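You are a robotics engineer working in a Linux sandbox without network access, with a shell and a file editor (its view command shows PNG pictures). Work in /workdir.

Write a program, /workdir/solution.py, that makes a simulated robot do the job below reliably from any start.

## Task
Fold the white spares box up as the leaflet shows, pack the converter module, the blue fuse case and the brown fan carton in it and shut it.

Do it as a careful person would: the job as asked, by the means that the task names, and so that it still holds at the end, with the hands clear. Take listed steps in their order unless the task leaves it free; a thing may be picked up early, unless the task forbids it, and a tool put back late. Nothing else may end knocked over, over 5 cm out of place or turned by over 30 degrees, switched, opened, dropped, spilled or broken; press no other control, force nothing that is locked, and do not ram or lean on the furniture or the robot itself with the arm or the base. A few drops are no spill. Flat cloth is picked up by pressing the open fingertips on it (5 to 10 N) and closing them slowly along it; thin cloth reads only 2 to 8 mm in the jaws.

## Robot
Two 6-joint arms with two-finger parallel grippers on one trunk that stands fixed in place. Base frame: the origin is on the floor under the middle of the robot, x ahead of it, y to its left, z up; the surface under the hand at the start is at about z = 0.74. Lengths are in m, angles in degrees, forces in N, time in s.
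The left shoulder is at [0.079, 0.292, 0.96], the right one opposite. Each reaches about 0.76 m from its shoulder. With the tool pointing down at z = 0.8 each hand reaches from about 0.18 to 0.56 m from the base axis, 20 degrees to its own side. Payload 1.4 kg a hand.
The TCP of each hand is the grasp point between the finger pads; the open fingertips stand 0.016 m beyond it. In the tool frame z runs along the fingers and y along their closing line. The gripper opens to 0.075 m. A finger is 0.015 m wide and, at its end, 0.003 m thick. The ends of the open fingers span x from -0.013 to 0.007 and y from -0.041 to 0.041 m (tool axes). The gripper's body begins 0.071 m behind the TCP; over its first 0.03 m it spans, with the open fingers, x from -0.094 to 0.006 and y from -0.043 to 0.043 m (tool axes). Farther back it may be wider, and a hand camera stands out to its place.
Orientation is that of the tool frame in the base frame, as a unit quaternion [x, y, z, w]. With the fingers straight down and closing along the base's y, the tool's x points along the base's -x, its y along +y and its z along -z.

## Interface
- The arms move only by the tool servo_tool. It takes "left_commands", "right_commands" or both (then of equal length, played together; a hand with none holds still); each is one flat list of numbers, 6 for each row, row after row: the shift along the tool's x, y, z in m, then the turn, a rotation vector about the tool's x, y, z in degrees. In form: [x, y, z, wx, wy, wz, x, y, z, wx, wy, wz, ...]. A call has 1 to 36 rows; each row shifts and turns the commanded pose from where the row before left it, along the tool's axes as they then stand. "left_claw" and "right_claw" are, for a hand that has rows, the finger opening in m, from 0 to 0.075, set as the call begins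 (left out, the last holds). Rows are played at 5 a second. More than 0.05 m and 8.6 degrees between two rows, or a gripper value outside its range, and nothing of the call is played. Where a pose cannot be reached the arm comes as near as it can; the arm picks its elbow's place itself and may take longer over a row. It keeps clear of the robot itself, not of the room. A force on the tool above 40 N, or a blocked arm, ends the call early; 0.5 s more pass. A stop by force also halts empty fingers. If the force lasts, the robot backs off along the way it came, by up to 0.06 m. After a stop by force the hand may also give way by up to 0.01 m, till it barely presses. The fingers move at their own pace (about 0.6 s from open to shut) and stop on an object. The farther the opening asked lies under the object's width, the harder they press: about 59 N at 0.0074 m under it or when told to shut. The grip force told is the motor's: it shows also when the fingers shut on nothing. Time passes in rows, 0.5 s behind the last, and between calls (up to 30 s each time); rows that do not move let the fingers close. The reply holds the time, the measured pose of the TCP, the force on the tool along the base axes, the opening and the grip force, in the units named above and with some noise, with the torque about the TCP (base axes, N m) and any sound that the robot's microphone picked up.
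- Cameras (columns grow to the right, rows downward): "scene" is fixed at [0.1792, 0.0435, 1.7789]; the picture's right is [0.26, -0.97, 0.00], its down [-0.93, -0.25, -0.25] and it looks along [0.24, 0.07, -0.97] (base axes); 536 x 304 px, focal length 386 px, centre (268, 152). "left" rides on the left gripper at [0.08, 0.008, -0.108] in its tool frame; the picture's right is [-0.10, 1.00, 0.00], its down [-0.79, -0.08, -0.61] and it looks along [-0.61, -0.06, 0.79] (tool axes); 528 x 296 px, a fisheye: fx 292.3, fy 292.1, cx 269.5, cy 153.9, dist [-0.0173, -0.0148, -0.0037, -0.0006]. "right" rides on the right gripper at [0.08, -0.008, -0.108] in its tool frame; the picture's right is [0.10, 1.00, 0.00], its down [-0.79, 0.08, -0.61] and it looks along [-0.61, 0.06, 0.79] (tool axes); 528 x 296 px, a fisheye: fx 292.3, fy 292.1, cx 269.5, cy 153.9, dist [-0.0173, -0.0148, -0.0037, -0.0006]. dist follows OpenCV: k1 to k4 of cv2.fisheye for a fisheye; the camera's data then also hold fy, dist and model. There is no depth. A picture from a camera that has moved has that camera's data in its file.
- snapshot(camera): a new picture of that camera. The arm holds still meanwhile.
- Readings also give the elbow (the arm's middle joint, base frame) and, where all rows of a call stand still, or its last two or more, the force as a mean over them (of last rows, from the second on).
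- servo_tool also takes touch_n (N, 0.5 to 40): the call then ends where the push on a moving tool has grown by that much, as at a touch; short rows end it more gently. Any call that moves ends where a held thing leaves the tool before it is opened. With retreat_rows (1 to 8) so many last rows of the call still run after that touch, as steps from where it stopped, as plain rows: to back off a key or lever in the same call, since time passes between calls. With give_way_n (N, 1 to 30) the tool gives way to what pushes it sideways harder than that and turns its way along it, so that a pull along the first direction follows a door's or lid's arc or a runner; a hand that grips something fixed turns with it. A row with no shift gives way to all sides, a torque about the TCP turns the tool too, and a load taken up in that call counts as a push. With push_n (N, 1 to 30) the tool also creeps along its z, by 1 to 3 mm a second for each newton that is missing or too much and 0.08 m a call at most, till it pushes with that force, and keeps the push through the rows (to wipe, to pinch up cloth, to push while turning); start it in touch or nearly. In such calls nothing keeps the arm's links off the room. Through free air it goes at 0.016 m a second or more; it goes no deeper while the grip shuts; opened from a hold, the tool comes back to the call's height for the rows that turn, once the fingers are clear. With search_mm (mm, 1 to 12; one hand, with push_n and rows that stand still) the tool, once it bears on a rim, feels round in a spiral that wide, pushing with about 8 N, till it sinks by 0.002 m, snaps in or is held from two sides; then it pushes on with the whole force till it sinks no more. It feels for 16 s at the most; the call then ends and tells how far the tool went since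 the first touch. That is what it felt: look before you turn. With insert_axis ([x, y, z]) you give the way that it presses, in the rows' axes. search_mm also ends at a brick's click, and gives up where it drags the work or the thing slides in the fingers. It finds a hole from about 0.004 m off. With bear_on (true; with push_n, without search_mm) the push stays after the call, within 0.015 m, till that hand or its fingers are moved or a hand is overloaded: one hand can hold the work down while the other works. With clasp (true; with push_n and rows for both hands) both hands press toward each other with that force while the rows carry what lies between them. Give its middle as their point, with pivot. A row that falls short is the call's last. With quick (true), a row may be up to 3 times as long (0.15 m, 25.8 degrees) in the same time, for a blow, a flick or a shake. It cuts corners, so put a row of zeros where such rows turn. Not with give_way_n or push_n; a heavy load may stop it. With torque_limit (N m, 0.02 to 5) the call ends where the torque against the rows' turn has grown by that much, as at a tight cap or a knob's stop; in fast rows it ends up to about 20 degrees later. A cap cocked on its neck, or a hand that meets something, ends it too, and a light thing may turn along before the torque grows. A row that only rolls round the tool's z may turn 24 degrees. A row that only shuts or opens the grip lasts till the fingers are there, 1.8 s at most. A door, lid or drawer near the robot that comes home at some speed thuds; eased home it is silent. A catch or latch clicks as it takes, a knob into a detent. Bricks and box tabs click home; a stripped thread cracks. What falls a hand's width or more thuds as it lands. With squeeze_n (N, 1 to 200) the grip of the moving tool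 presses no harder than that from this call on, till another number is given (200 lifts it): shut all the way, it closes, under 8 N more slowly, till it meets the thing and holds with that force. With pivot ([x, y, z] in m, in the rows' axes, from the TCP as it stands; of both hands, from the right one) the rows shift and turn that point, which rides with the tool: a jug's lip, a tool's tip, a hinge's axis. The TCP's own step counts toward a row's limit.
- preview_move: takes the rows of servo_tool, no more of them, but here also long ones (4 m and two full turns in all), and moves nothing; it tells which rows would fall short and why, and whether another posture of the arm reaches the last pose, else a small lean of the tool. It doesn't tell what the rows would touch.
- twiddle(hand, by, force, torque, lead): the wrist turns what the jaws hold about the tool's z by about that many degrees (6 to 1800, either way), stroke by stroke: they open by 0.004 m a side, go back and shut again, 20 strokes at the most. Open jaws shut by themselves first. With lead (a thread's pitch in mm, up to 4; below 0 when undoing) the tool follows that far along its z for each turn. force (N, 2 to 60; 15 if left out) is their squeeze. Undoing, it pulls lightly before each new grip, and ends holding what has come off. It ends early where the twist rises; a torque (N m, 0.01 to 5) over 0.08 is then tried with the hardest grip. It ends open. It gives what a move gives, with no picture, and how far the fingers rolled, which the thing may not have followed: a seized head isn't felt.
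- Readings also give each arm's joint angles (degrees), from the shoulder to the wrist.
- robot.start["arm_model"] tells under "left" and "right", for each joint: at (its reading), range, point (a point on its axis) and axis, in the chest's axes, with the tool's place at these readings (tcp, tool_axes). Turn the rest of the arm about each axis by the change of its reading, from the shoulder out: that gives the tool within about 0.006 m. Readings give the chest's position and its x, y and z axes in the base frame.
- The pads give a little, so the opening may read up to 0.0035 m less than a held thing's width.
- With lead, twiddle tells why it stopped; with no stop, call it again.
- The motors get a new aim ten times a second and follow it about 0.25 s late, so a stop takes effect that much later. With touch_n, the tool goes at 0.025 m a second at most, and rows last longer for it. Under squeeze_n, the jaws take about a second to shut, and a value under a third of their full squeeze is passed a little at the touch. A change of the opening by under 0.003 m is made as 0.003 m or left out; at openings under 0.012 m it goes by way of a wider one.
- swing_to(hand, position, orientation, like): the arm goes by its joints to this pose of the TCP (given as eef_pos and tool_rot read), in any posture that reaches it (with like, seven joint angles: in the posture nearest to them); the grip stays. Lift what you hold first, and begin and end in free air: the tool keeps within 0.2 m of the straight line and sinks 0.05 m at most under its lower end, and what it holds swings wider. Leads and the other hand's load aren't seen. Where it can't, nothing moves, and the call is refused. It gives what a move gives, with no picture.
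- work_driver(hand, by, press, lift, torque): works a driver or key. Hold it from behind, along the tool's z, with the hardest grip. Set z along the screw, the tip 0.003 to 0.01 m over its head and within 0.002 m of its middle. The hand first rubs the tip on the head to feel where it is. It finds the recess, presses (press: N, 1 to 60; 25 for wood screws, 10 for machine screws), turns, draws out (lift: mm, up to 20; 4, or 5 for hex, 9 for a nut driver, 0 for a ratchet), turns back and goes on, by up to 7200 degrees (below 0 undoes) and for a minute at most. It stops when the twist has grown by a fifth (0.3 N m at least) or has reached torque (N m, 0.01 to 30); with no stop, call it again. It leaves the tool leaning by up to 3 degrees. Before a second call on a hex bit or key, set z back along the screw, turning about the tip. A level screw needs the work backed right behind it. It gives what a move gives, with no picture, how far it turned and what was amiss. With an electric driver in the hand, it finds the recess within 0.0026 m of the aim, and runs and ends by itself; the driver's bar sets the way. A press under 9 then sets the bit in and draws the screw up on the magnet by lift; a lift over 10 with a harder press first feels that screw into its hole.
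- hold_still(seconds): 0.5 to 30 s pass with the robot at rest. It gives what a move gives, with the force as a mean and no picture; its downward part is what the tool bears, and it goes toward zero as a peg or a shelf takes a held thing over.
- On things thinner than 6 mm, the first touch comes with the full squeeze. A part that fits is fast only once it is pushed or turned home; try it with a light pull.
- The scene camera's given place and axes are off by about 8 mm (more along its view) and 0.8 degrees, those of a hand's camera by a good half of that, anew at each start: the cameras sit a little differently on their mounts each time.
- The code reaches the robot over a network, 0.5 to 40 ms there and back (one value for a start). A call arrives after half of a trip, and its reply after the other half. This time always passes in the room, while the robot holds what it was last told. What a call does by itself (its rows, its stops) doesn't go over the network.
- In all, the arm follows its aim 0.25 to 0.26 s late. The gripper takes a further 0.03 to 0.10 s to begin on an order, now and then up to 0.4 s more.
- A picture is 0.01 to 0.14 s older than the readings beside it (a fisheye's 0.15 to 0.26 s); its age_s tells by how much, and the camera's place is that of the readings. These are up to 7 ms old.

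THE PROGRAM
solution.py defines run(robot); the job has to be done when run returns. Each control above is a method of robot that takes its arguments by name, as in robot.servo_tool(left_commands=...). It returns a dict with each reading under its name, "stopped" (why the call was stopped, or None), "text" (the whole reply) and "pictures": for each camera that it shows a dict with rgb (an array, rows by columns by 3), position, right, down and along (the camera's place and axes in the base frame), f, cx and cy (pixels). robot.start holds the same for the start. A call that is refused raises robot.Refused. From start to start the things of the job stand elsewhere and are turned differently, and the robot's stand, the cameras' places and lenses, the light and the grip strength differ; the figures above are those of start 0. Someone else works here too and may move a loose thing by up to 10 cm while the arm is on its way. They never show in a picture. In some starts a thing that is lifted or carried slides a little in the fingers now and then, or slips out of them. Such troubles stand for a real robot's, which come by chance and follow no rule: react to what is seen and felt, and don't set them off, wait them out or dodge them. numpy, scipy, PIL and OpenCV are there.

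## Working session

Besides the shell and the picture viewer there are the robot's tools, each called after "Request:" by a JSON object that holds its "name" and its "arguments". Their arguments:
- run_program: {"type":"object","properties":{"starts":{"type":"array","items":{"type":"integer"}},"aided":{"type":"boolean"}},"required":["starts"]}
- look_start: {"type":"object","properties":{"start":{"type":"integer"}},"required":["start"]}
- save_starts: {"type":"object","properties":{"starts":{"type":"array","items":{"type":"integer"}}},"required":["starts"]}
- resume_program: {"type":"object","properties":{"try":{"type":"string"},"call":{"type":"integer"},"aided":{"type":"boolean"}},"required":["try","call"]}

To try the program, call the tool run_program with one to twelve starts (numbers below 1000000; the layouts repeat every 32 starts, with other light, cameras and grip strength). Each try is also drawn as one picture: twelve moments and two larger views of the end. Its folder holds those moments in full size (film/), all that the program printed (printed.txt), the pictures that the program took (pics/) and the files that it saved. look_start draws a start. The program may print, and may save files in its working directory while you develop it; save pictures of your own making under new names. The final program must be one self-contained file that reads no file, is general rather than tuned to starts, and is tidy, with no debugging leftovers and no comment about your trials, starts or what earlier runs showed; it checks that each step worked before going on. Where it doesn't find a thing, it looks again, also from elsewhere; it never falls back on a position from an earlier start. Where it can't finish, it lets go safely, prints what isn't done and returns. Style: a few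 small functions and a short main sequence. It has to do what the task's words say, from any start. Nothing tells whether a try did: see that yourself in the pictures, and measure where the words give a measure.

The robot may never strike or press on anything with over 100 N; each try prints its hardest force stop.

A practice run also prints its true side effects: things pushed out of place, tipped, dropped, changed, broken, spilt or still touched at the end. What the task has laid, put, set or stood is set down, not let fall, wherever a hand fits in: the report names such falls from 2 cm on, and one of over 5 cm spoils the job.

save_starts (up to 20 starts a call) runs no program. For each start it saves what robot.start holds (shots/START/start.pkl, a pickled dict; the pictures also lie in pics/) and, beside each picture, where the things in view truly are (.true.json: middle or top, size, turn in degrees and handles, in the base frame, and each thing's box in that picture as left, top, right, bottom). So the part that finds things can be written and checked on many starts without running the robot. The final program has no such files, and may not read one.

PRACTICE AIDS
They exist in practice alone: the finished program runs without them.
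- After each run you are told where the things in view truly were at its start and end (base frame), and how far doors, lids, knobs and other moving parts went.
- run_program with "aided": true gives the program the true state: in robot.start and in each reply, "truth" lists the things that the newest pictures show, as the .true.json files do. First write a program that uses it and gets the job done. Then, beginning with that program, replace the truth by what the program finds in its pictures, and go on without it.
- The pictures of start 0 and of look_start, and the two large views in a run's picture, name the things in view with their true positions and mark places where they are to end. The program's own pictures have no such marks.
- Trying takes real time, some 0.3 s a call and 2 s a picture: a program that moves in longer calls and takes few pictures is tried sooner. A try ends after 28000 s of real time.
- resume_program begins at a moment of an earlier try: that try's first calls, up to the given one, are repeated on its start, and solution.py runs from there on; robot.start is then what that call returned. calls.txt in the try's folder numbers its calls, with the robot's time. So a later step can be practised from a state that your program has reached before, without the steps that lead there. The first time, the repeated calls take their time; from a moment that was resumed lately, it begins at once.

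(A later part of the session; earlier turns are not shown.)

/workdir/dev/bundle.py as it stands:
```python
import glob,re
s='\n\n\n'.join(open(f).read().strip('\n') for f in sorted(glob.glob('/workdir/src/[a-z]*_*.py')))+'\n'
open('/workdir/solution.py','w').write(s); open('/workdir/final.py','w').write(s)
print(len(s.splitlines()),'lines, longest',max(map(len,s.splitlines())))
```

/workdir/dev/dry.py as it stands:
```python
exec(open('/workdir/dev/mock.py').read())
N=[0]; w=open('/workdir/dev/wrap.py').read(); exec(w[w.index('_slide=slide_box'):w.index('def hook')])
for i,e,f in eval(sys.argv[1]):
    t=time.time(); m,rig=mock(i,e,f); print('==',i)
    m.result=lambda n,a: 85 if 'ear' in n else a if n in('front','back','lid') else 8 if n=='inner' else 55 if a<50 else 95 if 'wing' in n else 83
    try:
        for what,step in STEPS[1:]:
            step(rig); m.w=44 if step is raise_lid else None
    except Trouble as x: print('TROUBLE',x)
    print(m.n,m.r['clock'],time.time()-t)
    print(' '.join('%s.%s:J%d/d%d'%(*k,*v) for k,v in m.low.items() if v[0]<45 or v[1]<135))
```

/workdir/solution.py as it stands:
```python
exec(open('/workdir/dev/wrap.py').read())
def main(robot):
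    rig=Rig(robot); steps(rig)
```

View /workdir/v/leaf.png

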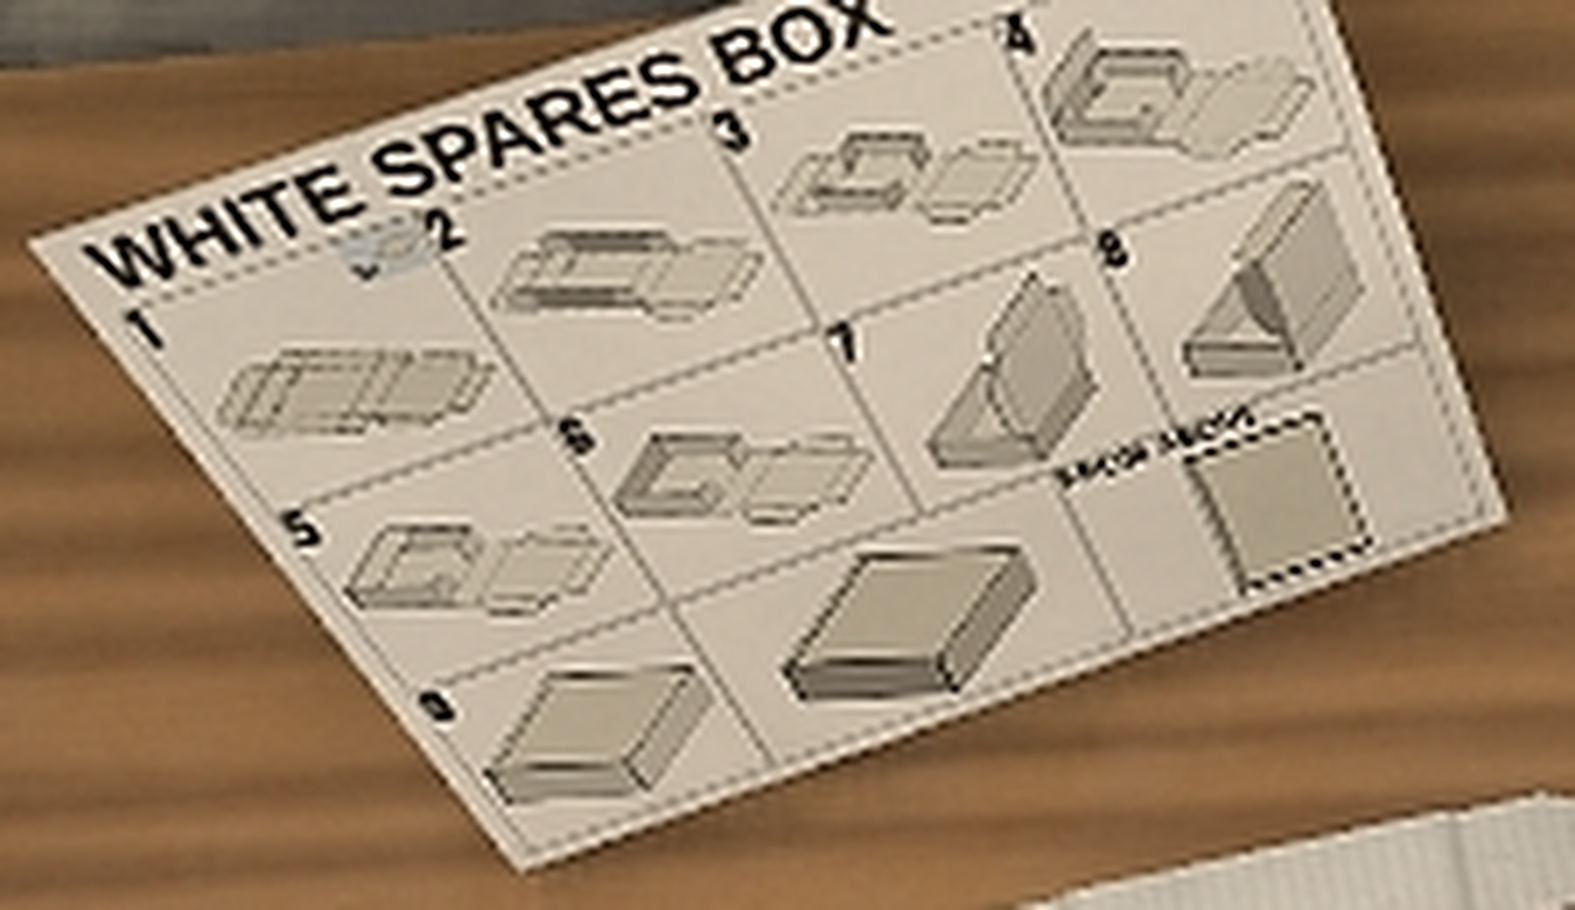

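```bash
cd /workdir; cat src/z_main.py src/f_fold.py src/g_front.py
```

```text
# ---------------------------------------------------------------- the job

def let_go(rig):
    """Set down what a hand carries, open the fingers and draw both hands back."""
    for hand in rig.hands:
        with contextlib.suppress(Trouble, rig.robot.Refused):
            if hand.laden and hand is rig.right:
                lower = apply(hand.pose, FINGERTIP)[2] - TABLE - 6
                hand.go(raised(hand.pose, -lower), press=2, step=8)
            hand.go(hand.pose, gap=min(hand.gap + 15, OPEN), still=3)
            hand.lift(60)
            hand.park()


STEPS = [('finding the box and the parts', survey),
         ('making room', make_room),
         ('raising the sides', fold_sides),
         ('folding the ears in', fold_ears),
         ('rolling the front wall over', fold_front),
         ("creasing the lid's wings and flap", crease_lid),
         ('raising the lid', raise_lid),
         ('packing the parts', pack_parts),
         ('shutting the lid', shut_lid)]


def run(robot):
    rig = Rig(robot)
    for done, (_, step) in enumerate(STEPS):
        try:
            step(rig)
        except (Trouble, robot.Refused) as trouble:
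            let_go(rig)
            print(f"Stopped: {trouble}. Not done: {', '.join(what for what, _ in STEPS[done:])}.")
            return
    for hand in rig.hands:
        hand.park()
    print('The box is folded, packed and shut.')


# ---------------------------------------------------------------- sides, wings and flap

# Where each crease is worked: a point on it, the bearings of its panel and of the camera, the panel's length.
CREASES = {'side+': ((101.5, 0), 0, 90, 53.5), 'side-': ((-101.5, 0), 180, 90, 53.5),
           'wing+': ((97, 225), 0, 90, 45), 'wing-': ((-97, 225), 180, 90, 45),
           'flap': ((0, 287.5), 90, 180, 46.7)}


def section(hand, origin, outward, camera, way, leans=(0, 10, -10), finger='inner'):
    """The section across a crease in which the hand gets through some way points most easily."""
    cuts = [Section(hand, origin, outward, camera + turn, lean, finger) for turn in (0, 180) for lean in leans]
    cut = hand.choose(cuts, lambda c: [c.pose(*point) for point in way])
    if cut is None:
        raise Trouble(f'the {hand.name} hand does not reach the crease')
    return cut


def straddle(cut, inward, height, tilt=0):
    """Bring the open fingers down on both sides of a panel whose edge stands that high."""
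    cut.settle((inward, height + 13, OPEN, tilt), gap=OPEN)
    if height > 8:
        cut.follow((inward, 10, OPEN, tilt), step=16)


def ratchet(cut, length, angle, squeeze, seconds):
    """Raise a panel a little: hold its crease down with one finger, catch its edge with the other, and tilt."""
    edge = length * cos(angle) + 1.5 * sin(angle)
    inward, tilt = min(68 - edge, 22), -4.5 if angle < 6 else 0
    gap = inward + edge - 1
    straddle(cut, inward, length * sin(angle), tilt)
    cut.go((inward, 3, OPEN, tilt, 3), step=5)
    cut.go((inward - 2, 3, gap, tilt, 3), gap=gap, still=1)
    for press in (19, 15, 12):
        cut.go((inward + 2, 3, gap, tilt, press))
        if cut.go((inward + 2, 3, gap - 3, tilt, press), gap=0, squeeze=squeeze, still=4):
            break
    gap = max(cut.hand.gap, 17)
    cut.go((inward - 6, 3, gap - 6, 18, 19), (inward - 12, 3, gap - 14, 36, 19), turn=5, still=2)
    if cut.hand.gap > 2:
        cut.hand.rig.wait(seconds)
    gap = min(cut.hand.gap + 10, OPEN)
    cut.go((inward - 12, 3, gap, 36, 9), gap=gap, still=1)
    cut.go((inward - 12, 3, OPEN, 25, 5), gap=OPEN, still=1)
    cut.go((inward - 12, 3, OPEN, 0, 2), (inward - 10, 60, OPEN, 0))


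def overfold(cut, length, angle, flat):
    """Close the fingers on a half raised panel till it lies far over, so that it springs back to about upright."""
    inward = min(52 if flat else 46, 70 - length * cos(angle) - 1.5 * sin(angle))
    press = 15 if flat else 22
    closing = [(inward + 8, 5), (inward + 6, 17), (inward + 2, 28), (40, 28), (34, 28), (29, 27)]
    closing += [(27, 18), (26, 12)] if flat else [(25.5, 26)]
    straddle(cut, inward, length * sin(angle))
    cut.go((inward + 3, 3, OPEN, 0, 3), step=5)
    cut.go((inward + 5, 3, OPEN, 3, press))
    for gap, tilt in closing:
        cut.go((inward + 5, 3, gap, tilt, press), gap=gap, squeeze=200 if gap > 28 else 12, still=1)
        if gap < 32 and cut.hand.read('grasp_force') > 3:
            break
    cut.hand.rig.wait(30)
    for gap, tilt in [(29, 25)] * flat + [(36, 28), (50, 28), (62, 19), (OPEN, 5)]:
        cut.go((inward, 3, gap, tilt, 0.6 * press), gap=gap)
    cut.go((inward, 3, OPEN, 0), (inward, 70, OPEN, 0))


def fold_up(rig, name, least, x, y):
    """With the box at a place, fold a side, a wing or the flap until it stays at that angle or more."""
    origin, outward, camera, length = CREASES[name]
    above, slack = (25, 85, OPEN, 0), 1.0
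    for _ in range(14):
        angle = rig.angles[name]
        if angle >= least:
            return
        shift_box(rig, x, y, slack)
        cut = section(rig.left, origin, outward, camera, [above, (18, 3, OPEN, -5), (6, 3, 45, 36), (50, 3, 30, 28)])
        cut.hover(*above)
        if angle < 50:
            ratchet(cut, length, angle, 10 if 6 <= angle <= 30 else 15, 20)
        else:
            overfold(cut, length, angle, least > 85)
        cut.review((30, 120, OPEN, 0), (name, max(0, angle - 15), min(angle + 50, least + 14)))
        slack = 1.8 if rig.angles[name] > angle + 2 else 0.8
    raise Trouble(f"the box's {name} doesn't stay up")


def fold_sides(rig):
    fold_up(rig, 'side+', 80, max(380, rig.table.edge + 55), 250)
    fold_up(rig, 'side-', 80, np.clip(rig.table.edge + 125, 432, 490), 250)


def crease_lid(rig):
    fold_up(rig, 'wing+', 90, max(385, rig.table.edge + 55), 50)
    fold_up(rig, 'wing-', 90, np.clip(rig.table.edge + 125, 415, 488), 50)
    fold_up(rig, 'flap', 78, max(415, rig.table.edge + 70), 50)


# ---------------------------------------------------------------- the ears

def fold_ear(rig, sx, sy):
    """Pinch an ear and twist it far inward, so that it springs back to lie across the box."""
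    def at(angle, up=33, out=0):
        along = np.array([-sx * sin(angle), sy * cos(angle), 0])
        normal = np.array([sx * cos(angle), sy * sin(angle), 0])
        side = pose([101.5 * sx, 0, CARD / 2], rot(sx * Y, 6 * min(1, angle / 69)))
        point = np.array([0, 78.2 * sy, up]) + 44 * along + out * normal
        return rig.frame @ side @ tip_at(point, pointing(bearing(sx * along)))

    hand, name = rig.left, ('front' if sy < 0 else 'back') + ' ear' + ('+' if sx > 0 else '-')
    for _ in range(4):
        start = rig.angles[name]
        if start >= 76:
            return
        aside = 12 * cos(start)
        hand.travel(at(start, 85, aside), 55)
        rig.look(hand)
        hand.settle(at(start, out=aside), step=15)
        hand.go(at(start), gap=0, still=4)
        hand.go(*map(at, np.linspace(start, 142, 25)[1:]))
        rig.wait(30)
        hand.go(*map(at, (127, 112, 95, 88)))
        hand.go(at(88), gap=30, still=2)
        hand.go(at(88, 95), still=2)
        if not rig.see(hand.photo(), [(name, 0, 100)]):
            rig.inspect(hand, (name, 0, 100))
    raise Trouble(f"the box's {name} doesn't stay in")


def hold_down(rig, spot, lean, toward, camera, press):
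    """Hold the box with the right hand; the bearings count from the way out from its shoulder."""
    outward = rig.right.radial(apply(rig.frame, [*spot, 0])) - place_of(rig.frame)[2]
    rig.right.press_on(tip_at([*spot, CARD], pointing(outward + camera, lean, outward + toward)), press)


def fold_ears(rig):
    shift_box(rig, max(400, rig.table.edge + 55), 270)
    rig.left.park()
    for sx, spot, lean, camera in ((1, (-35, -178), 30, 90), (-1, (80, -178), 47, 140)):
        hold_down(rig, spot, lean, 25, camera, 10)
        fold_ear(rig, sx, 1)
        fold_ear(rig, sx, -1)
        rig.right.lift(80)
        rig.left.park()
    rig.right.park()
    rig.inspect(rig.left)


# ---------------------------------------------------------------- the front wall and its roll

WEDGE = -58   # the tilt of the tool that gets one finger under a low panel
FRONT_CREASE, TOP_CREASE = (0, CARD / 2), (-53, CARD / 2)   # as (inward, up) from the front crease, lying flat


def lift_inner_edge(rig):
    """Crease the inner wall a little, so that a finger gets under its edge."""
    cut = Section(rig.left, (-10, -134.5), -90, 180, 20)
    for _ in range(3):
        cut.hover(25, 90, OPEN, 0)
        ratchet(cut, 58.8, 0, 13, 1)
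        cut.review((25, 110, OPEN, 0), ('inner', 0, 30))
        if rig.angles['inner'] >= 5:
            return
    raise Trouble("the inner wall's edge doesn't come off the table")


def hold_floor(rig):
    rig.left.press_on(tip_at([-10, 35, CARD], pointing(180, 15, -90)), 22)


def wedge_under(cut):
    """Slide the outer finger under the inner wall's raised edge."""
    cut.hover(-128, 70, OPEN, WEDGE)
    cut.settle((-128, 12, OPEN, WEDGE))
    cut.follow((-120, 4, OPEN, WEDGE), (-102, 3, OPEN, WEDGE), step=5)


def draw_out(cut, *way):
    """Stop pushing and back the hand away from the front panel."""
    cut.hand.trim = np.zeros(6)
    cut.go(*[(inward, up, cut.hand.gap, WEDGE) for inward, up in way])


def crease_front(rig, cut):
    """Lift the whole front panel, so that its wall stays a little off the table."""
    hold_floor(rig)
    wedge_under(cut)
    cut.swing(FRONT_CREASE, 92, 68, OPEN, WEDGE)
    rig.wait(10)
    draw_out(cut, (-70, 60), (-135, 55), (-190, 80))
    rig.angles.update(front=32.0, top=9.0, inner=5.0)


def crease_top(rig, cut):
    """With the front wall held flat, turn the rest far over; unless that crease is the softer, the roll jams."""
    rig.left.press_on(tip_at([-20, -114, CARD], pointing(180, 36, -90)), 22)
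    rig.angles.update(front=0.0)
    wedge_under(cut)
    cut.follow((-90, 5, 50, WEDGE))
    cut.swing(TOP_CREASE, 36, 112, 32, WEDGE)
    rig.wait(30)
    draw_out(cut, (-60, 36), (-85, 25), (-135, 55), (-190, 80))
    rig.left.lift(70)
    rig.angles.update(front=10.0, top=58.0, inner=5.0)


def raise_front(cut):
    """Push the front wall upright with the outer finger."""
    cut.hand.travel(cut.pose(-150, 60, OPEN, WEDGE))
    cut.settle((-85, 12, OPEN, WEDGE))
    cut.follow((-62, 5, OPEN, WEDGE), (-45, 7, OPEN, WEDGE))
    cut.swing(FRONT_CREASE, 42, 86, OPEN, WEDGE)
    cut.hand.rig.wait(20)


def roll_over(cut):
    """While the outer finger keeps the wall upright, the inner one turns the inner wall over the ears and down."""
    cut.follow((-4, 40, 65, -45), (-4, 35, 56, -32), (-4, 30, 50, -19), (-4, 25, 41, -8), step=12)
    cut.follow((-3, 20, 29, -4), (-3, 17, 18, -3), again=2)


def pinch_home(cut):
    """Pinch the two walls together low down and rock the fingers, so that the tabs work into their slots."""
    hand = cut.hand
    hand.trim = np.zeros(6)
    cut.go((11, 16, 15, 0, 6), gap=15, still=2)
    cut.go((8.4, 16, 10, 0, 6), gap=0, squeeze=28, still=6)
    pinched = hand.pose
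    for press in (3, 10, 18, 18, 18):
        if hand.rig.clicks < 2:
            hand.go(*[pinched @ turn_about(8 * Z, Y, angle) for angle in [10, -10] * 3 + [0]], press=press)
    hand.go(pinched, still=2)
    hand.go(pinched, gap=36, still=3)
    hand.lift(90)


def front_stands(rig):
    """Whether the front wall has stayed up: no card shows over the table just outside it."""
    before, ears = dict(rig.angles, front=50.0, top=56.0, inner=30.0), branch('front ear+') + branch('front ear-')
    rig.angles.update({name: LOCKED for name in NAMES if name.startswith(('front', 'top', 'inner', 'side'))})
    rig.loose = branch('front') + ears
    rig.inspect(rig.left, at=(0, -70, 0))
    pixels = rig.picture.project(apply(rig.frame, grid(np.arange(-80, 81, 4), [-98, -102, -106], 48)))
    kinds = map_coordinates(rig.picture.kinds(1.0), [pixels[..., 1], pixels[..., 0]], order=0)
    if kinds[rig.picture.shows(pixels)].mean() < -0.5:
        rig.loose = ears
        return True
    rig.angles, rig.loose = before, branch('front')
    return False


def press_roll(rig):
    """Press the top of the rolled wall with both open fingers, till both tabs have clicked."""
    for y in (-77, -74.5, -79.5):
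        rig.left.press_on(tip_at([0, y, 57], pointing(90, 3)), 22, OPEN, tip_at([0, -55, 160], pointing(90, -12)))
        rig.wait(12)
        rig.left.lift(70, still=2)
        if rig.clicks >= 2:
            return


def look_from_front(rig):
    rig.right.travel(rig.frame @ tip_at([-75, -130, 165], pointing(180, 15, 110)), OPEN)
    return rig.look(rig.right)


def roll_front(rig):
    rig.loose = branch('front')
    for _ in range(4):
        hold_floor(rig)
        look_from_front(rig)
        outer, inner = (Section(rig.right, (-10, -81.5), -90, 180, 20, finger) for finger in ('outer', 'inner'))
        rig.clicks = 0
        raise_front(outer)
        roll_over(outer)
        pinch_home(inner)
        if front_stands(rig):
            press_roll(rig)
            if front_stands(rig):
                return
    raise Trouble("the front wall's tabs don't catch")


def fold_front(rig):
    shift_box(rig, max(400, rig.table.edge + 55), 176)
    lift_inner_edge(rig)
    cut = Section(rig.right, (-10, -81.5), -90, 180, 20, 'outer')
    crease_front(rig, cut)
    crease_top(rig, cut)
    roll_front(rig)
```

```bash
cd /workdir; cat src/h_pack.py src/e_move.py
```

```text
# ---------------------------------------------------------------- packing

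SLOTS = [(-35, 35), (-35, -24), (48, -8)]   # each part's place in the box
OVER_WALL = 76   # how far a part is lifted to clear the walls


def side_grip(camera, lean):
    """The tool's pose, from the middle of a part's underside, that grips it across the camera's bearing."""
    return tip_at([0, 0, 6], pointing(camera, lean), (6.5 * np.sign(lean), 0, TIP))


def holds(hand, part):
    return hand.laden and hand.gap < part.size[1] + 5


def pick_up(rig, part, leans):
    """Grip a part with one of these leans of the tool and lift it a little; gives the lean."""
    hand, lookout, tried = rig.right, pose([15, 0, -80]), []
    options = [(camera, lean) for lean in leans for camera in range(0, 360, part.symmetry)]
    for _ in range(10):
        look_for(rig, part)
        seen = part.pose
        option = hand.choose([o for o in options if tried.count(o) < 2],
                             lambda o: [seen @ side_grip(*o) @ T for T in (np.eye(4), lookout)])
        if not option:
            drag(rig, part, free_spot(rig, part, 390, 450))
            tried.clear()
            continue
        tried.append(option)
        hand.travel(seen @ side_grip(*option) @ lookout, OPEN, over=100)
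        if part.find(hand.photo(), seen[:3, 3], 20) and np.abs(to_vector(inv(seen) @ part.pose)).max() < 15:
            grip = part.pose @ side_grip(*option)
            hand.settle(raised(grip, 22), gap=part.size[1] + 20)
            hand.go(grip, step=8)
            hand.go(grip, gap=0, squeeze=25, still=6)
            hand.go(raised(grip, 30), step=12)
            if holds(hand, part):
                return option[1]
            hand.lift(50, gap=OPEN)
    raise Trouble(f"the {part.name} can't be picked up")


def put_in(rig, part, grip):
    """Carry a part over the front wall and set it down; one that is lost on the way is left where it is."""
    hand = rig.right
    hand.travel(raised(rig.frame @ grip, OVER_WALL), over=OVER_WALL + 22)
    if holds(hand, part):
        down = rig.look(hand) @ grip
        hand.settle(raised(down, OVER_WALL - 10))
        hand.settle(raised(down, 14), step=15)
        hand.go(down, press=2, step=5, still=1)
    hand.go(hand.pose, gap=hand.gap + 11, still=3)
    hand.lift(60)


def lies_at(rig, part, slot):
    """Whether one picture shows both the box and, at its place in it, the part."""
    rig.right.travel(rig.frame @ tip_at([-55, 0, 130], pointing(180, 10)), OPEN, over=120)
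    place = apply(rig.look(rig.right), [*slot, 0])
    return part.find(rig.picture, place, 110) and np.abs((inv(rig.frame) @ part.pose)[:2, 3] - slot).max() < 12


def pack(rig, part, slot):
    """Put a part in its place in the box."""
    def grip(lean):
        return pose([*slot, CARD]) @ side_grip(180, lean)

    for _ in range(4):
        ease = {lean: rig.right.ease([raised(rig.frame @ grip(lean), z) for z in (0, 90)]) for lean in (14, 24, 29, 0)}
        leans = [lean for lean in ease if ease[lean] > max(ease.values()) - 4]
        put_in(rig, part, grip(pick_up(rig, part, leans)))
        if lies_at(rig, part, slot):
            return
    raise Trouble(f"the {part.name} doesn't get to its place in the box")


def pack_parts(rig):
    for part, slot in zip(rig.parts, SLOTS):
        pack(rig, part, slot)


# ---------------------------------------------------------------- the lid

def raise_lid(rig):
    """Pinch the flap and swing the lid upright, while the other hand holds the floor down."""
    def at(angle, gap=3):
        tilt = 0.44 * angle
        return (-204 * cos(angle) + 20 * sin(tilt) + gap / 2 * cos(tilt),
                CARD / 2 + 204 * sin(angle) + 20 * cos(tilt) - gap / 2 * sin(tilt), gap, tilt)

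    hold_down(rig, (0, -10), 20, 0, 90, 15)
    cut = section(rig.left, (0, 81.5), 90, 180, [at(angle) for angle in (0, 30, 60, 90)], (25, 35, 15))
    inward, up, *_ = at(0, 40)
    cut.hover(inward, 110, 40, 0)
    cut.settle(at(0, 40), step=15)
    cut.go(at(0), gap=0, still=3)
    cut.go(*map(at, np.linspace(0, 90, 13)[1:]), step=15)
    rig.wait(25)
    cut.go(*map(at, (80, 71, 62)), step=15)
    cut.go(at(62, 50), gap=50, still=1)
    inward, up, *_ = at(62, 50)
    cut.go((inward + 25, up + 65, 50, 15))
    rig.angles.update(back=29.0, lid=12.0, flap=63.0)
    rig.left.park()
    rig.right.lift(110)
    rig.inspect(rig.right, ('back', 11, 47), ('lid', -6, 30), at=(0, 60, 50))


def swing_lid_over(pusher):
    """The left hand gets under the lid and pushes it over while the right keeps the box from sliding."""
    rig = pusher.hand.rig
    pusher.hover(120, 270, OPEN, 10)
    pusher.go((310, 260, OPEN, 30))
    before = look_from_front(rig)
    backstop = Section(rig.right, (0, 0), -90, 180, 20)
    backstop.go((-140, 120, 3, -30), (-97, 35, 3, -45), gap=0)
    backstop.settle((-88, 35, 3, -45))
    backstop.go((-85, 35, 3, -45))
    pusher.hand.travel(pusher.pose(310, 110, OPEN, 45))
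    pusher.settle((295, 85, OPEN, 45), within=3)
    pusher.follow(*[(y, z, OPEN, 45) for y, z in ((180, 85), (120, 105), (100, 108), (62, 100), (45, 90))], step=20)
    pusher.follow((36, 86, OPEN, 45), again=1)
    pusher.hand.holding = rig.wait(20)
    rig.angles.update(back=LOCKED, lid=56.0)
    backstop.go((-135, 45, 3, -40), (-150, 110, 3, -20))
    pusher.frame = pose((look_from_front(rig) - before)[:3, 3] * (1, 1, 0)) @ pusher.frame


def tuck_flap(pusher):
    """One finger lowers the lid while the other bends the flap under, behind the front wall.

    The left hand's lower finger backs the box meanwhile.
    """
    cut = Section(pusher.hand.rig.right, (0, 0), -90, 180, 20, 'outer')
    cut.go((-130, 170, OPEN, 0))
    cut.settle((-99, 152, OPEN, 0))
    cut.follow((-99, 112, OPEN, 0), step=15)
    cut.follow((-80, 100, OPEN, 0), again=2)
    pusher.follow((30, 98, OPEN, 45), again=2)
    cut.go((-64, 94, 66, -4), gap=66, step=5)
    cut.go((-50, 89, 58, -6), gap=58, step=5, still=2)
    cut.go((-53, 77, 58, -6), (-59, 68, 58, -6), step=3, still=2)


def press_lid(rig):
    """Let go of the flap and press the lid home."""
    cut = Section(rig.right, (0, 0), -90, 180, 20)
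    cut.go((-3, 72, OPEN, 3), gap=OPEN, still=2)
    cut.hand.trim = np.zeros(6)
    cut.go((-12, 62, OPEN, 8, 6), (-20, 56, OPEN, 10, 12), step=4)
    rig.wait(30)


def sign_lies_level(rig):
    """Whether the last picture shows the lid's yellow warning sign where it is on a shut box."""
    cells = grid(np.arange(-90, 91), np.arange(-70, 71), 56)
    r, g, b = rig.picture.colours(rig.picture.project(apply(rig.frame, cells)))
    sign = cells[(b < 0.58 * g) & (g > 0.8 * r) & (g > 0.4)]
    return len(sign) > 250 and np.linalg.norm(np.median(sign, axis=0)[:2] - (-56, -37)) < 8


def lid_is_shut(rig):
    sprung = dict(rig.angles, back=51.0, lid=50.0, flap=80.0)
    for around in (0, -50, 50):
        rig.angles = dict(sprung)
        rig.left.park()
        if rig.right.view(apply(rig.frame, [0, 0, 50]), around):
            rig.angles.update(back=LOCKED, lid=LOCKED, flap=LOCKED)
            if rig.see(rig.right.photo()) and sign_lies_level(rig):
                return True
    rig.angles, rig.loose = sprung, rig.loose + branch('back')
    rig.inspect(rig.right, at=(0, -30, 20))
    return False


def shut_lid(rig):
    for _ in range(3):
        pusher = Section(rig.left, (0, 0), -90, 180, 25, 'outer')
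        swing_lid_over(pusher)
        tuck_flap(pusher)
        press_lid(rig)
        rig.left.holding, rig.left.trim = False, np.zeros(6)
        pusher.go((60, 110, OPEN, 45), (110, 170, OPEN, 45))
        rig.right.lift(110)
        if lid_is_shut(rig):
            return
    raise Trouble("the lid doesn't stay shut")


# ---------------------------------------------------------------- sliding the box about

STANCES = [(camera, lean) for lean in (0, 20, -20, 35, -32, 45, 55, 62) for camera in (180, 90, -90, -135, 135)]

# Edges to turn the box by: the crease that has to be flat, a point of the edge, the way to push.
TURNING_EDGES = [(name, np.array([sx * x, y, 0]), np.array([sx * way[0], way[1], 0]))
                 for sx, s in ((1, '+'), (-1, '-'))
                 for name, x, y, way in (('inner', 97, -167, -X), ('flap', 88, 305, -X),
                                         ('wing' + s, 143, 230, -X), ('side' + s, 125, -139, Y))]
MASS_CENTRE, GYRATION = 50 * Y, 140.0   # of the blank


def stroke(hand, start, end, press, stances=STANCES):
    """Press the shut fingers on a point and draw them along to another; tells whether the arm reaches that far."""
    def way(stance):
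        camera, lean = stance
        return [tip_at(p, pointing(outward + camera, lean, outward)) for p in np.linspace(start, end, 4)]

    outward = hand.radial((start + end) / 2)
    stance = hand.choose(stances, way)
    if stance is None:
        return False
    first, *rest = way(stance)
    hand.travel(raised(first, 50), gap=0)
    hand.settle(raised(first, 12), within=4)
    hand.go(first, press=press, step=5)
    hand.go(*rest, press=press, step=12)
    lead = np.zeros(3)
    for _ in range(3):
        lag = (end - apply(hand.pose, FINGERTIP)) * (1, 1, 0)
        if 4 < np.linalg.norm(lag) < 70:
            lead += 0.8 * lag
            hand.go(pose(lead) @ rest[-1], press=press, step=12)
    hand.lift(60, gap=0)
    return True


def crowding(rig, places, margin=10):
    """How much the box, at these places (x, y, yaw), would crowd the leaflet, the parts and the table's edge."""
    outline = carried(folded(rig.angles), OWNER, RIM)[::3]
    parts = [part.pose[:3, 3] for part in rig.parts if part.pose is not None]
    total = 0.0
    for place in places:
        rim = apply(on_table(*place), outline)
        total += 5 * max(0, rim[:, 0].max() + margin - rig.table.far)
        total += 5 * max(0, rig.table.edge + 25 + margin - rim[:, 0].mean())
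        total += sum(max(0, 45 + margin - np.linalg.norm(rim - part, axis=1).min()) for part in parts)
    return total


def pushes(rig, frame, turn):
    """The strokes on an edge that begin a turn of the box, each with the pose it leaves; the freest first."""
    found = []
    for name, point, way in TURNING_EDGES:
        lever = np.cross(point - MASS_CENTRE, way)[2]
        after = frame @ turn_about(MASS_CENTRE + np.cross(Z, way) * GYRATION ** 2 / lever, Z, np.clip(turn, -25, 25))
        start, end = apply(frame, point - 20 * way), apply(after, point - 3 * way)
        within = all(rig.table.bears(p) and 160 < rig.left.distance(p) < 675 for p in (start, end))
        if within and apply(after, MASS_CENTRE)[0] > rig.table.edge + 55 and lever * turn > 0 and rig.angles[name] < 4:
            found.append((crowding(rig, [place_of(after)], 35) - abs(lever) / 10, start, end, after))
    return [push[1:] for push in sorted(found, key=lambda push: push[0])]


def plan_turn(rig, here, goal):
    """The freest spot at which to turn the box on its way to a goal, and by how much."""
    def cost(plan):
        spot, turn = plan
        route = np.array([here, [*spot, here[2]], [*spot, here[2] + turn], [*goal[:2], here[2] + turn]])
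        length = np.abs(np.diff(route, axis=0)).sum() + 2000 * (not pushes(rig, on_table(*route[1]), turn))
        return crowding(rig, np.linspace(route[:-1], route[1:], 5).reshape(-1, 3), 30) + length

    least = wrap(goal[2] - here[2])
    xs = np.arange(max(310, rig.table.edge + 70), max(470, rig.table.edge + 170), 30)
    spots = [here[:2], *itertools.product(xs, (190, 240, 290))]
    return min(itertools.product(spots, (least, least - 360 * np.sign(least))), key=cost)


def turn_box(rig, turn):
    """Push on an edge far from the box's middle, so that it turns; tells whether one was in reach."""
    for start, end, after in pushes(rig, rig.frame, turn):
        if stroke(rig.left, start, end, 3.5, STANCES[:20]):
            rig.frame = after
            return True
    return False


def slide_box(rig, spot):
    """Press a finger on the floor and draw the box to a spot."""
    move = np.r_[spot - rig.frame[:2, 3], 0]
    aside = np.clip(420 - rig.frame[0, 3] - move[0] / 2, -45, 45 if rig.angles['side+'] < 4 else 10)
    start = rig.frame[:3, 3] + CARD * Z + aside * X
    if not stroke(rig.left, start, start + 1.1 * move, 5, STANCES[:15]):
        raise Trouble('the box is out of reach')
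    rig.frame = pose(move) @ rig.frame


def carry_box(rig, goal):
    """Pinch the rolled front wall and slide the box by it."""
    def grip(lean):
        return tip_at([-10, -78, 32], pointing(180, lean))

    hand, there = rig.left, on_table(*goal)
    lean = hand.choose((0, 15, -15, 30), lambda a: [raised(T @ grip(a), z) for T in (rig.frame, there) for z in (0, 90)])
    if lean is None:
        return slide_box(rig, goal[:2])
    hand.travel(raised(rig.frame @ grip(lean), 60), 45)
    hand.settle(raised(rig.frame @ grip(lean), 35), within=3)
    hand.settle(rig.frame @ grip(lean), within=3, step=15)
    hand.go(rig.frame @ grip(lean), gap=0, squeeze=25, still=4)
    hand.settle(there @ grip(lean), within=3, step=15, turn=4)
    hand.go(hand.pose, gap=40, still=2)
    hand.lift(70)
    rig.frame = there


def shift_box(rig, x, y, slack=1.0):
    """Bring the box to a place, its lid to the left; a little short of it or askew if the leaflet is near."""
    places = [np.array([x - back, y, yaw]) for back in (0, 8, 16, 30, 50) for yaw in (0, 5, 9)]
    goal = min(places, key=lambda place: crowding(rig, [place]) + x - place[0] + place[2] / 2)
    for _ in range(24):
        here = place_of(rig.frame)
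        askew = abs(wrap(goal[2] - here[2])) > 5 * slack
        if not askew and np.all(np.abs(goal - here)[:2] < slack * np.array([10, 15])):
            return
        if rig.angles['front'] == LOCKED:
            carry_box(rig, goal)
        elif askew:
            spot, turn = plan_turn(rig, here, goal)
            if np.hypot(*(here[:2] - spot)) > 25 or not turn_box(rig, turn):
                slide_box(rig, np.array(spot))
        else:
            slide_box(rig, goal[:2])
        slack *= 1.05
        rig.inspect(rig.left)
    raise Trouble("the box doesn't slide to where it can be worked")


# ---------------------------------------------------------------- moving the parts

FAR_SPOT = np.array([640, 130, TABLE])


def look_for(rig, part):
    """Find a part from near by; if it isn't where it was, search the table and the box for it."""
    def found(spot, around, distance, reach):
        hand = rig.hand_for(spot)
        beyond = spot + rot(Z, hand.radial(spot) + around) @ X * 40
        return hand.view(beyond, around, distance) and part.find(hand.photo(), spot, reach)

    last = [] if part.pose is None else [part.pose[:3, 3]]
    for around, spot in itertools.product((0, 50, -50), [*last, *PART_SPOTS, rig.frame[:3, 3], FAR_SPOT]):
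        if found(spot, around, 290, 260):
            if np.linalg.norm(part.pose[:3, 3] - spot) < 25 or found(part.pose[:3, 3], around, 270, 50):
                return
    raise Trouble(f'the {part.name} is not to be found')


def free_spot(rig, part, nearest, farthest):
    """A place near a part that is in easy reach, out of the box's way and apart from the other parts."""
    cells, here = grid(Table.XS, Table.YS, TABLE), part.pose[:3, 3]
    reach = rig.right.distance(cells)
    score = 3 * np.minimum(rig.table.inland, 55) - np.linalg.norm(cells - here, axis=2) / 8
    for other in rig.parts:
        if other is not part and other.pose is not None:
            apart = np.linalg.norm(np.linspace(here, cells, 6)[1:] - other.pose[:3, 3], axis=3)
            score += np.minimum(apart.min(axis=0), 85) + np.minimum(apart[-1], 110)
    score[(reach > farthest) | (reach < nearest) | (cells[..., 0] < 290) | (cells[..., 1] > -120)] = -np.inf
    return cells.reshape(-1, 3)[score.argmax()]


def drag(rig, part, spot):
    """Press a finger on a part and draw it to a spot, or as far that way as the arm can."""
    here = part.pose[:3, 3]
    hand, ahead = rig.hand_for(here), unit(spot - here)
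    finger = part.size[2] * Z + 8 * rot(Z, hand.radial(here)) @ X   # a leaning finger touches with its near corner
    for end in (spot, (here + spot) / 2, here + 40 * ahead):
        if stroke(hand, here + finger, end + finger, 5):
            part.pose = pose(end - here) @ part.pose
            return
    raise Trouble(f'the {part.name} is out of reach')


def gather_parts(rig):
    """Draw the parts that are in the box's way or too far off to free spots."""
    def astray(part):
        return part.pose[1, 3] > -95 or rig.right.distance(part.pose[:3, 3]) > 535

    for part in rig.parts:
        if part.pose is None:
            look_for(rig, part)
    for _ in range(9):
        strays = [part for part in rig.parts if astray(part)]
        if not strays:
            return rig.right.park()
        part = min(strays, key=lambda p: p.pose[0, 3] + 2 * p.pose[1, 3])
        look_for(rig, part)
        if astray(part):
            drag(rig, part, free_spot(rig, part, 320, 505))
            look_for(rig, part)
    raise Trouble("the parts can't be cleared out of the box's way")


def make_room(rig):
    rig.inspect(rig.left)
    shift_box(rig, max(380, rig.table.edge + 55), 250)
    gather_parts(rig)
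    rig.inspect(rig.left)
```

```bash
cd /workdir; timeout 550 python dev/dry.py '[(15,378,765),(7,340,735),(6,175,555)]' | grep -v "^0 " | tail -40
```

```text
== 15
501 1326.3000000000013 5.216182708740234
straddle.l:J39/d453 ratchet.l:J40/d453 fold_ear.l:J28/d175 pinch_home.r:J35/d139 press_roll.l:J57/d6 carry_box.l:J60/d3
== 7
515 1343.3000000000018 5.405558109283447
press_roll.l:J69/d6 carry_box.l:J73/d4 raise_lid.l:J74/d129
== 6
505 1319.3000000000022 5.230585336685181
press_roll.l:J65/d6 carry_box.l:J67/d5 raise_lid.l:J74/d129
```

```bash
cd /workdir; python dev/bundle.py; wc -l solution.py; head -30 solution.py; python -m pyflakes solution.py 2>/dev/null | head; grep -n "truth\|open(\|pickle\|import " solution.py; cp solution.py v/bundle_116.py
```

```text
1736 lines, longest 123
1736 solution.py
"""Fold the white spares box as its leaflet shows, pack the three spare parts in it and shut it.

Lengths are in mm and angles in degrees. The box frame lies on the table under the middle of the
box's floor, y toward the lid. A '+' in a panel's name means the +x side, away from the robot.
"""
import contextlib
import itertools

import cv2
import numpy as np
from scipy.ndimage import map_coordinates
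from scipy.optimize import least_squares, minimize
from scipy.spatial.transform import Rotation

TABLE = 740.0   # height of the table top
CARD = 3.0      # thickness of the card
TIP = 15.4      # from the TCP to the fingertips
OPEN = 75.0     # widest opening of the fingers
X, Y, Z = np.eye(3)


class Trouble(Exception):
    """A step that can't be finished."""


# ---------------------------------------------------------------- geometry

def sin(degrees):
    return np.sin(np.radians(degrees))

6:import contextlib
7:import itertools
9:import cv2
10:import numpy as np
11:from scipy.ndimage import map_coordinates
12:from scipy.optimize import least_squares, minimize
13:from scipy.spatial.transform import Rotation
```

Request:
{"name": "run_program", "arguments": {"starts": [64,65,66,67,68,69,70,71,72,73,74,75], "aided": false}}

```text
start 64: the program ran to its end; ended at 2272 s after 1102 calls; force stops 2, the hardest at 40 N; side effects: none; picture: runs/116_start64/film.png
truly, at the start (base frame, m): white spares box middle [0.415, 0.133, 0.741], turned -5.0 degrees; converter module middle [0.571, -0.081, 0.749], turned -130.0 degrees; white spares box inside top [0.415, 0.135, 0.743], turned -5.0 degrees; blue fuse case middle [0.406, -0.308, 0.749], turned -120.0 degrees; brown fan carton middle [0.434, -0.145, 0.749], turned 18.0 degrees; white spares box left side middle [0.287, 0.144, 0.741], turned to 0.0 degrees (shut 90.0, open 0.0); white spares box left back ear middle [0.297, 0.251, 0.741], turned to 0.0 degrees (shut 90.0, open 0.0); white spares box left front ear middle [0.278, 0.037, 0.741], turned to -0.0 degrees (shut 90.0, open 0.0); white spares box back wall middle [0.424, 0.241, 0.741], turned to -0.0 degrees (shut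 90.0, open 0.0); white spares box front wall middle [0.406, 0.025, 0.741], turned to -0.0 degrees (shut 90.0, open 0.0); white spares box wall top middle [0.403, -0.005, 0.741], turned to -0.0 degrees (shut 90.0, open 0.0); white spares box inner wall middle [0.4, -0.034, 0.741], turned to -0.0 degrees (shut 90.0, open 0.0); white spares box left lid wing middle [0.317, 0.357, 0.741], turned to 0.0 degrees (shut 90.0, open 0.0); white spares box lid middle [0.433, 0.344, 0.741], turned to 0.0 degrees (shut 90.0, open 0.0); white spares box right side middle [0.543, 0.122, 0.741], turned to 0.0 degrees (shut 90.0, open 0.0); white spares box right back ear middle [0.552, 0.229, 0.741], turned to 0.0 degrees (shut 90.0, open 0.0)
truly, at the end (base frame, m): white spares box middle [0.425, 0.023, 0.741], turned -2.0 degrees; converter module middle [0.395, 0.06, 0.752], turned 178.0 degrees; white spares box inside top [0.425, 0.025, 0.743], turned -2.0 degrees; blue fuse case middle [0.388, -0.003, 0.752], turned 177.0 degrees; brown fan carton middle [0.468, 0.011, 0.752], turned -2.0 degrees; white spares box left back ear middle [0.355, 0.104, 0.768], turned to 89.5 degrees (shut 90.0, open 0.0)
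truly, parts that move: white spares box left side turns from 90 (shut) to 0 (open) degrees: 0 at the start, 0 to 136.7 on the way, 89.5 at the end; white spares box left back ear turns from 90 (shut) to 0 (open) degrees: 0 at the start, -4.3 to 141.7 on the way, 89.5 at the end; white spares box left front ear turns from 90 (shut) to 0 (open) degrees: -0 at the start, -4.3 to 140.4 on the way, 89.6 at the end; white spares box back wall turns from 90 (shut) to 0 (open) degrees: -0 at the start, -1.4 to 90.5 on the way, 87.6 at the end; white spares box front wall turns from 90 (shut) to 0 (open) degrees: -0 at the start, -1.1 to 91.7 on the way, 89.5 at the end; white spares box wall top turns from 90 (shut) to 0 (open) degrees: -0 at the start, -0.1 to 96.3 on the way, 87.3 at the end; white spares box inner wall turns from 90 (shut) to 0 (open) degrees: -0 at the start, -0.1 to 109.8 on the way, 91.9 at the end; white spares box left lid wing turns from 90 (shut) to 0 (open) degrees: 0 at the start, 0 to 155.7 on the way, 92.6 at the end
The box is folded, packed and shut.

start 65: the program ran to its end; ended at 2257 s after 1098 calls; force stops 3, the hardest at 40 N; side effects: none; picture: runs/116_start65/film.png
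truly, at the start (base frame, m): white spares box middle [0.376, 0.102, 0.741], turned -3.0 degrees; converter module middle [0.631, -0.024, 0.749], turned 103.0 degrees; white spares box inside top [0.376, 0.103, 0.743], turned -3.0 degrees; blue fuse case middle [0.373, -0.229, 0.749], turned -26.0 degrees; brown fan carton middle [0.34, -0.15, 0.749], turned 95.0 degrees; white spares box left side middle [0.248, 0.107, 0.741], turned to 0.0 degrees (shut 90.0, open 0.0); white spares box back wall middle [0.381, 0.21, 0.741], turned to -0.0 degrees (shut 90.0, open 0.0); white spares box left back ear middle [0.253, 0.215, 0.741], turned to 0.0 degrees (shut 90.0, open 0.0); white spares box left front ear middle [0.243, 0.0, 0.741], turned to -0.0 degrees (shut 90.0, open 0.0); white spares box front wall middle [0.371, -0.007, 0.741], turned to -0.0 degrees (shut 90.0, open 0.0); white spares box inner wall middle [0.368, -0.066, 0.741], turned to -0.0 degrees (shut 90.0, open 0.0); white spares box wall top middle [0.37, -0.036, 0.741], turned to -0.0 degrees (shut 90.0, open 0.0); white spares box right side middle [0.504, 0.096, 0.741], turned to 0.0 degrees (shut 90.0, open 0.0); white spares box lid middle [0.385, 0.313, 0.741], turned to 0.0 degrees (shut 90.0, open 0.0); white spares box left lid wing middle [0.268, 0.321, 0.741], turned to 0.0 degrees (shut 90.0, open 0.0); white spares box right back ear middle [0.509, 0.203, 0.741], turned to 0.0 degrees (shut 90.0, open 0.0)
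truly, at the end (base frame, m): white spares box middle [0.409, 0.017, 0.741], turned -3.0 degrees; converter module middle [0.374, 0.052, 0.752], turned -3.0 degrees; white spares box inside top [0.409, 0.019, 0.743], turned -3.0 degrees; blue fuse case middle [0.369, -0.009, 0.752], turned -3.0 degrees; brown fan carton middle [0.457, 0.004, 0.752], turned -3.0 degrees; white spares box left back ear middle [0.34, 0.099, 0.768], turned to 89.5 degrees (shut 90.0, open 0.0); white spares box back wall middle [0.413, 0.1, 0.768], turned to 87.5 degrees (shut 90.0, open 0.0)
truly, parts that move: white spares box left side turns from 90 (shut) to 0 (open) degrees: 0 at the start, 0 to 137.7 on the way, 89.5 at the end; white spares box back wall turns from 90 (shut) to 0 (open) degrees: -0 at the start, -1.2 to 90.5 on the way, 87.5 at the end; white spares box left back ear turns from 90 (shut) to 0 (open) degrees: 0 at the start, -6.3 to 142 on the way, 89.5 at the end; white spares box left front ear turns from 90 (shut) to 0 (open) degrees: -0 at the start, -6.4 to 140.3 on the way, 89.6 at the end; white spares box front wall turns from 90 (shut) to 0 (open) degrees: -0 at the start, -2.4 to 91.3 on the way, 89.5 at the end; white spares box inner wall turns from 90 (shut) to 0 (open) degrees: -0 at the start, -0.1 to 108.2 on the way, 89.7 at the end; white spares box wall top turns from 90 (shut) to 0 (open) degrees: -0 at the start, -0.1 to 100.5 on the way, 89.5 at the end; white spares box right side turns from 90 (shut) to 0 (open) degrees: 0 at the start, 0 to 137.9 on the way, 89.5 at the end
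The box is folded, packed and shut.

start 66: the program ran to its end; ended at 2216 s after 1099 calls; force stops 2, the hardest at 40 N; side effects: none; picture: runs/116_start66/film.png
truly, at the start (base frame, m): white spares box middle [0.517, 0.124, 0.741], turned 22.0 degrees; converter module middle [0.518, -0.207, 0.749], turned 5.0 degrees; white spares box inside top [0.517, 0.126, 0.743], turned 22.0 degrees; blue fuse case middle [0.355, -0.137, 0.749], turned 119.0 degrees; brown fan carton middle [0.346, -0.303, 0.749], turned 85.0 degrees; white spares box left side middle [0.398, 0.077, 0.741], turned to 0.0 degrees (shut 90.0, open 0.0); white spares box left back ear middle [0.359, 0.177, 0.741], turned to 0.0 degrees (shut 90.0, open 0.0); white spares box left front ear middle [0.438, -0.023, 0.741], turned to -0.0 degrees (shut 90.0, open 0.0); white spares box left lid wing middle [0.329, 0.28, 0.741], turned to 0.0 degrees (shut 90.0, open 0.0); white spares box back wall middle [0.477, 0.225, 0.741], turned to -0.0 degrees (shut 90.0, open 0.0); white spares box lid middle [0.439, 0.32, 0.741], turned to 0.0 degrees (shut 90.0, open 0.0); white spares box front wall middle [0.558, 0.024, 0.741], turned to -0.0 degrees (shut 90.0, open 0.0); white spares box wall top middle [0.569, -0.004, 0.741], turned to -0.0 degrees (shut 90.0, open 0.0); white spares box inner wall middle [0.579, -0.031, 0.741], turned to -0.0 degrees (shut 90.0, open 0.0); white spares box lid flap middle [0.403, 0.412, 0.741], turned to 0.0 degrees (shut 90.0, open 0.0)
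truly, at the end (base frame, m): white spares box middle [0.418, 0.013, 0.741], turned -2.0 degrees; converter module middle [0.385, 0.046, 0.752], turned -3.0 degrees; white spares box inside top [0.418, 0.015, 0.743], turned -2.0 degrees; blue fuse case middle [0.379, -0.013, 0.752], turned -3.0 degrees; brown fan carton middle [0.463, 0.0, 0.752], turned -2.0 degrees; white spares box left back ear middle [0.349, 0.095, 0.768], turned to 89.5 degrees (shut 90.0, open 0.0)
truly, parts that move: white spares box left side turns from 90 (shut) to 0 (open) degrees: 0 at the start, 0 to 137.1 on the way, 89.5 at the end; white spares box left back ear turns from 90 (shut) to 0 (open) degrees: 0 at the start, -5 to 141.3 on the way, 89.5 at the end; white spares box left front ear turns from 90 (shut) to 0 (open) degrees: -0 at the start, -5 to 140.8 on the way, 89.6 at the end; white spares box left lid wing turns from 90 (shut) to 0 (open) degrees: 0 at the start, 0 to 157.1 on the way, 93.4 at the end; white spares box back wall turns from 90 (shut) to 0 (open) degrees: -0 at the start, -1.1 to 90.5 on the way, 87.6 at the end; white spares box lid turns from 90 (shut) to 0 (open) degrees: 0 at the start, -0.2 to 92 on the way, 91.3 at the end; white spares box front wall turns from 90 (shut) to 0 (open) degrees: -0 at the start, -2.4 to 91.4 on the way, 89.5 at the end; white spares box wall top turns from 90 (shut) to 0 (open) degrees: -0 at the start, -0.2 to 93 on the way, 87 at the end
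The box is folded, packed and shut.

start 67: the program ran to its end; ended at 2507 s after 1220 calls; force stops 1, the hardest at 40 N; side effects: none; picture: runs/116_start67/film.png
truly, at the start (base frame, m): white spares box middle [0.389, 0.182, 0.741], turned -23.0 degrees; converter module middle [0.558, -0.089, 0.749], turned 11.0 degrees; white spares box inside top [0.389, 0.183, 0.743], turned -23.0 degrees; blue fuse case middle [0.378, -0.158, 0.749], turned 146.0 degrees; brown fan carton middle [0.456, -0.058, 0.749], turned 110.0 degrees; white spares box front wall middle [0.346, 0.082, 0.741], turned to -0.0 degrees (shut 90.0, open 0.0); white spares box left front ear middle [0.229, 0.132, 0.741], turned to -0.0 degrees (shut 90.0, open 0.0); white spares box wall top middle [0.335, 0.054, 0.741], turned to -0.0 degrees (shut 90.0, open 0.0); white spares box left side middle [0.271, 0.232, 0.741], turned to 0.0 degrees (shut 90.0, open 0.0); white spares box inner wall middle [0.323, 0.027, 0.741], turned to -0.0 degrees (shut 90.0, open 0.0); white spares box right front ear middle [0.465, 0.033, 0.741], turned to -0.0 degrees (shut 90.0, open 0.0); white spares box back wall middle [0.431, 0.281, 0.741], turned to -0.0 degrees (shut 90.0, open 0.0); white spares box left back ear middle [0.313, 0.33, 0.741], turned to 0.0 degrees (shut 90.0, open 0.0); white spares box right side middle [0.507, 0.132, 0.741], turned to 0.0 degrees (shut 90.0, open 0.0); white spares box right back ear middle [0.548, 0.231, 0.741], turned to 0.0 degrees (shut 90.0, open 0.0); white spares box lid middle [0.471, 0.376, 0.741], turned to 0.0 degrees (shut 90.0, open 0.0)
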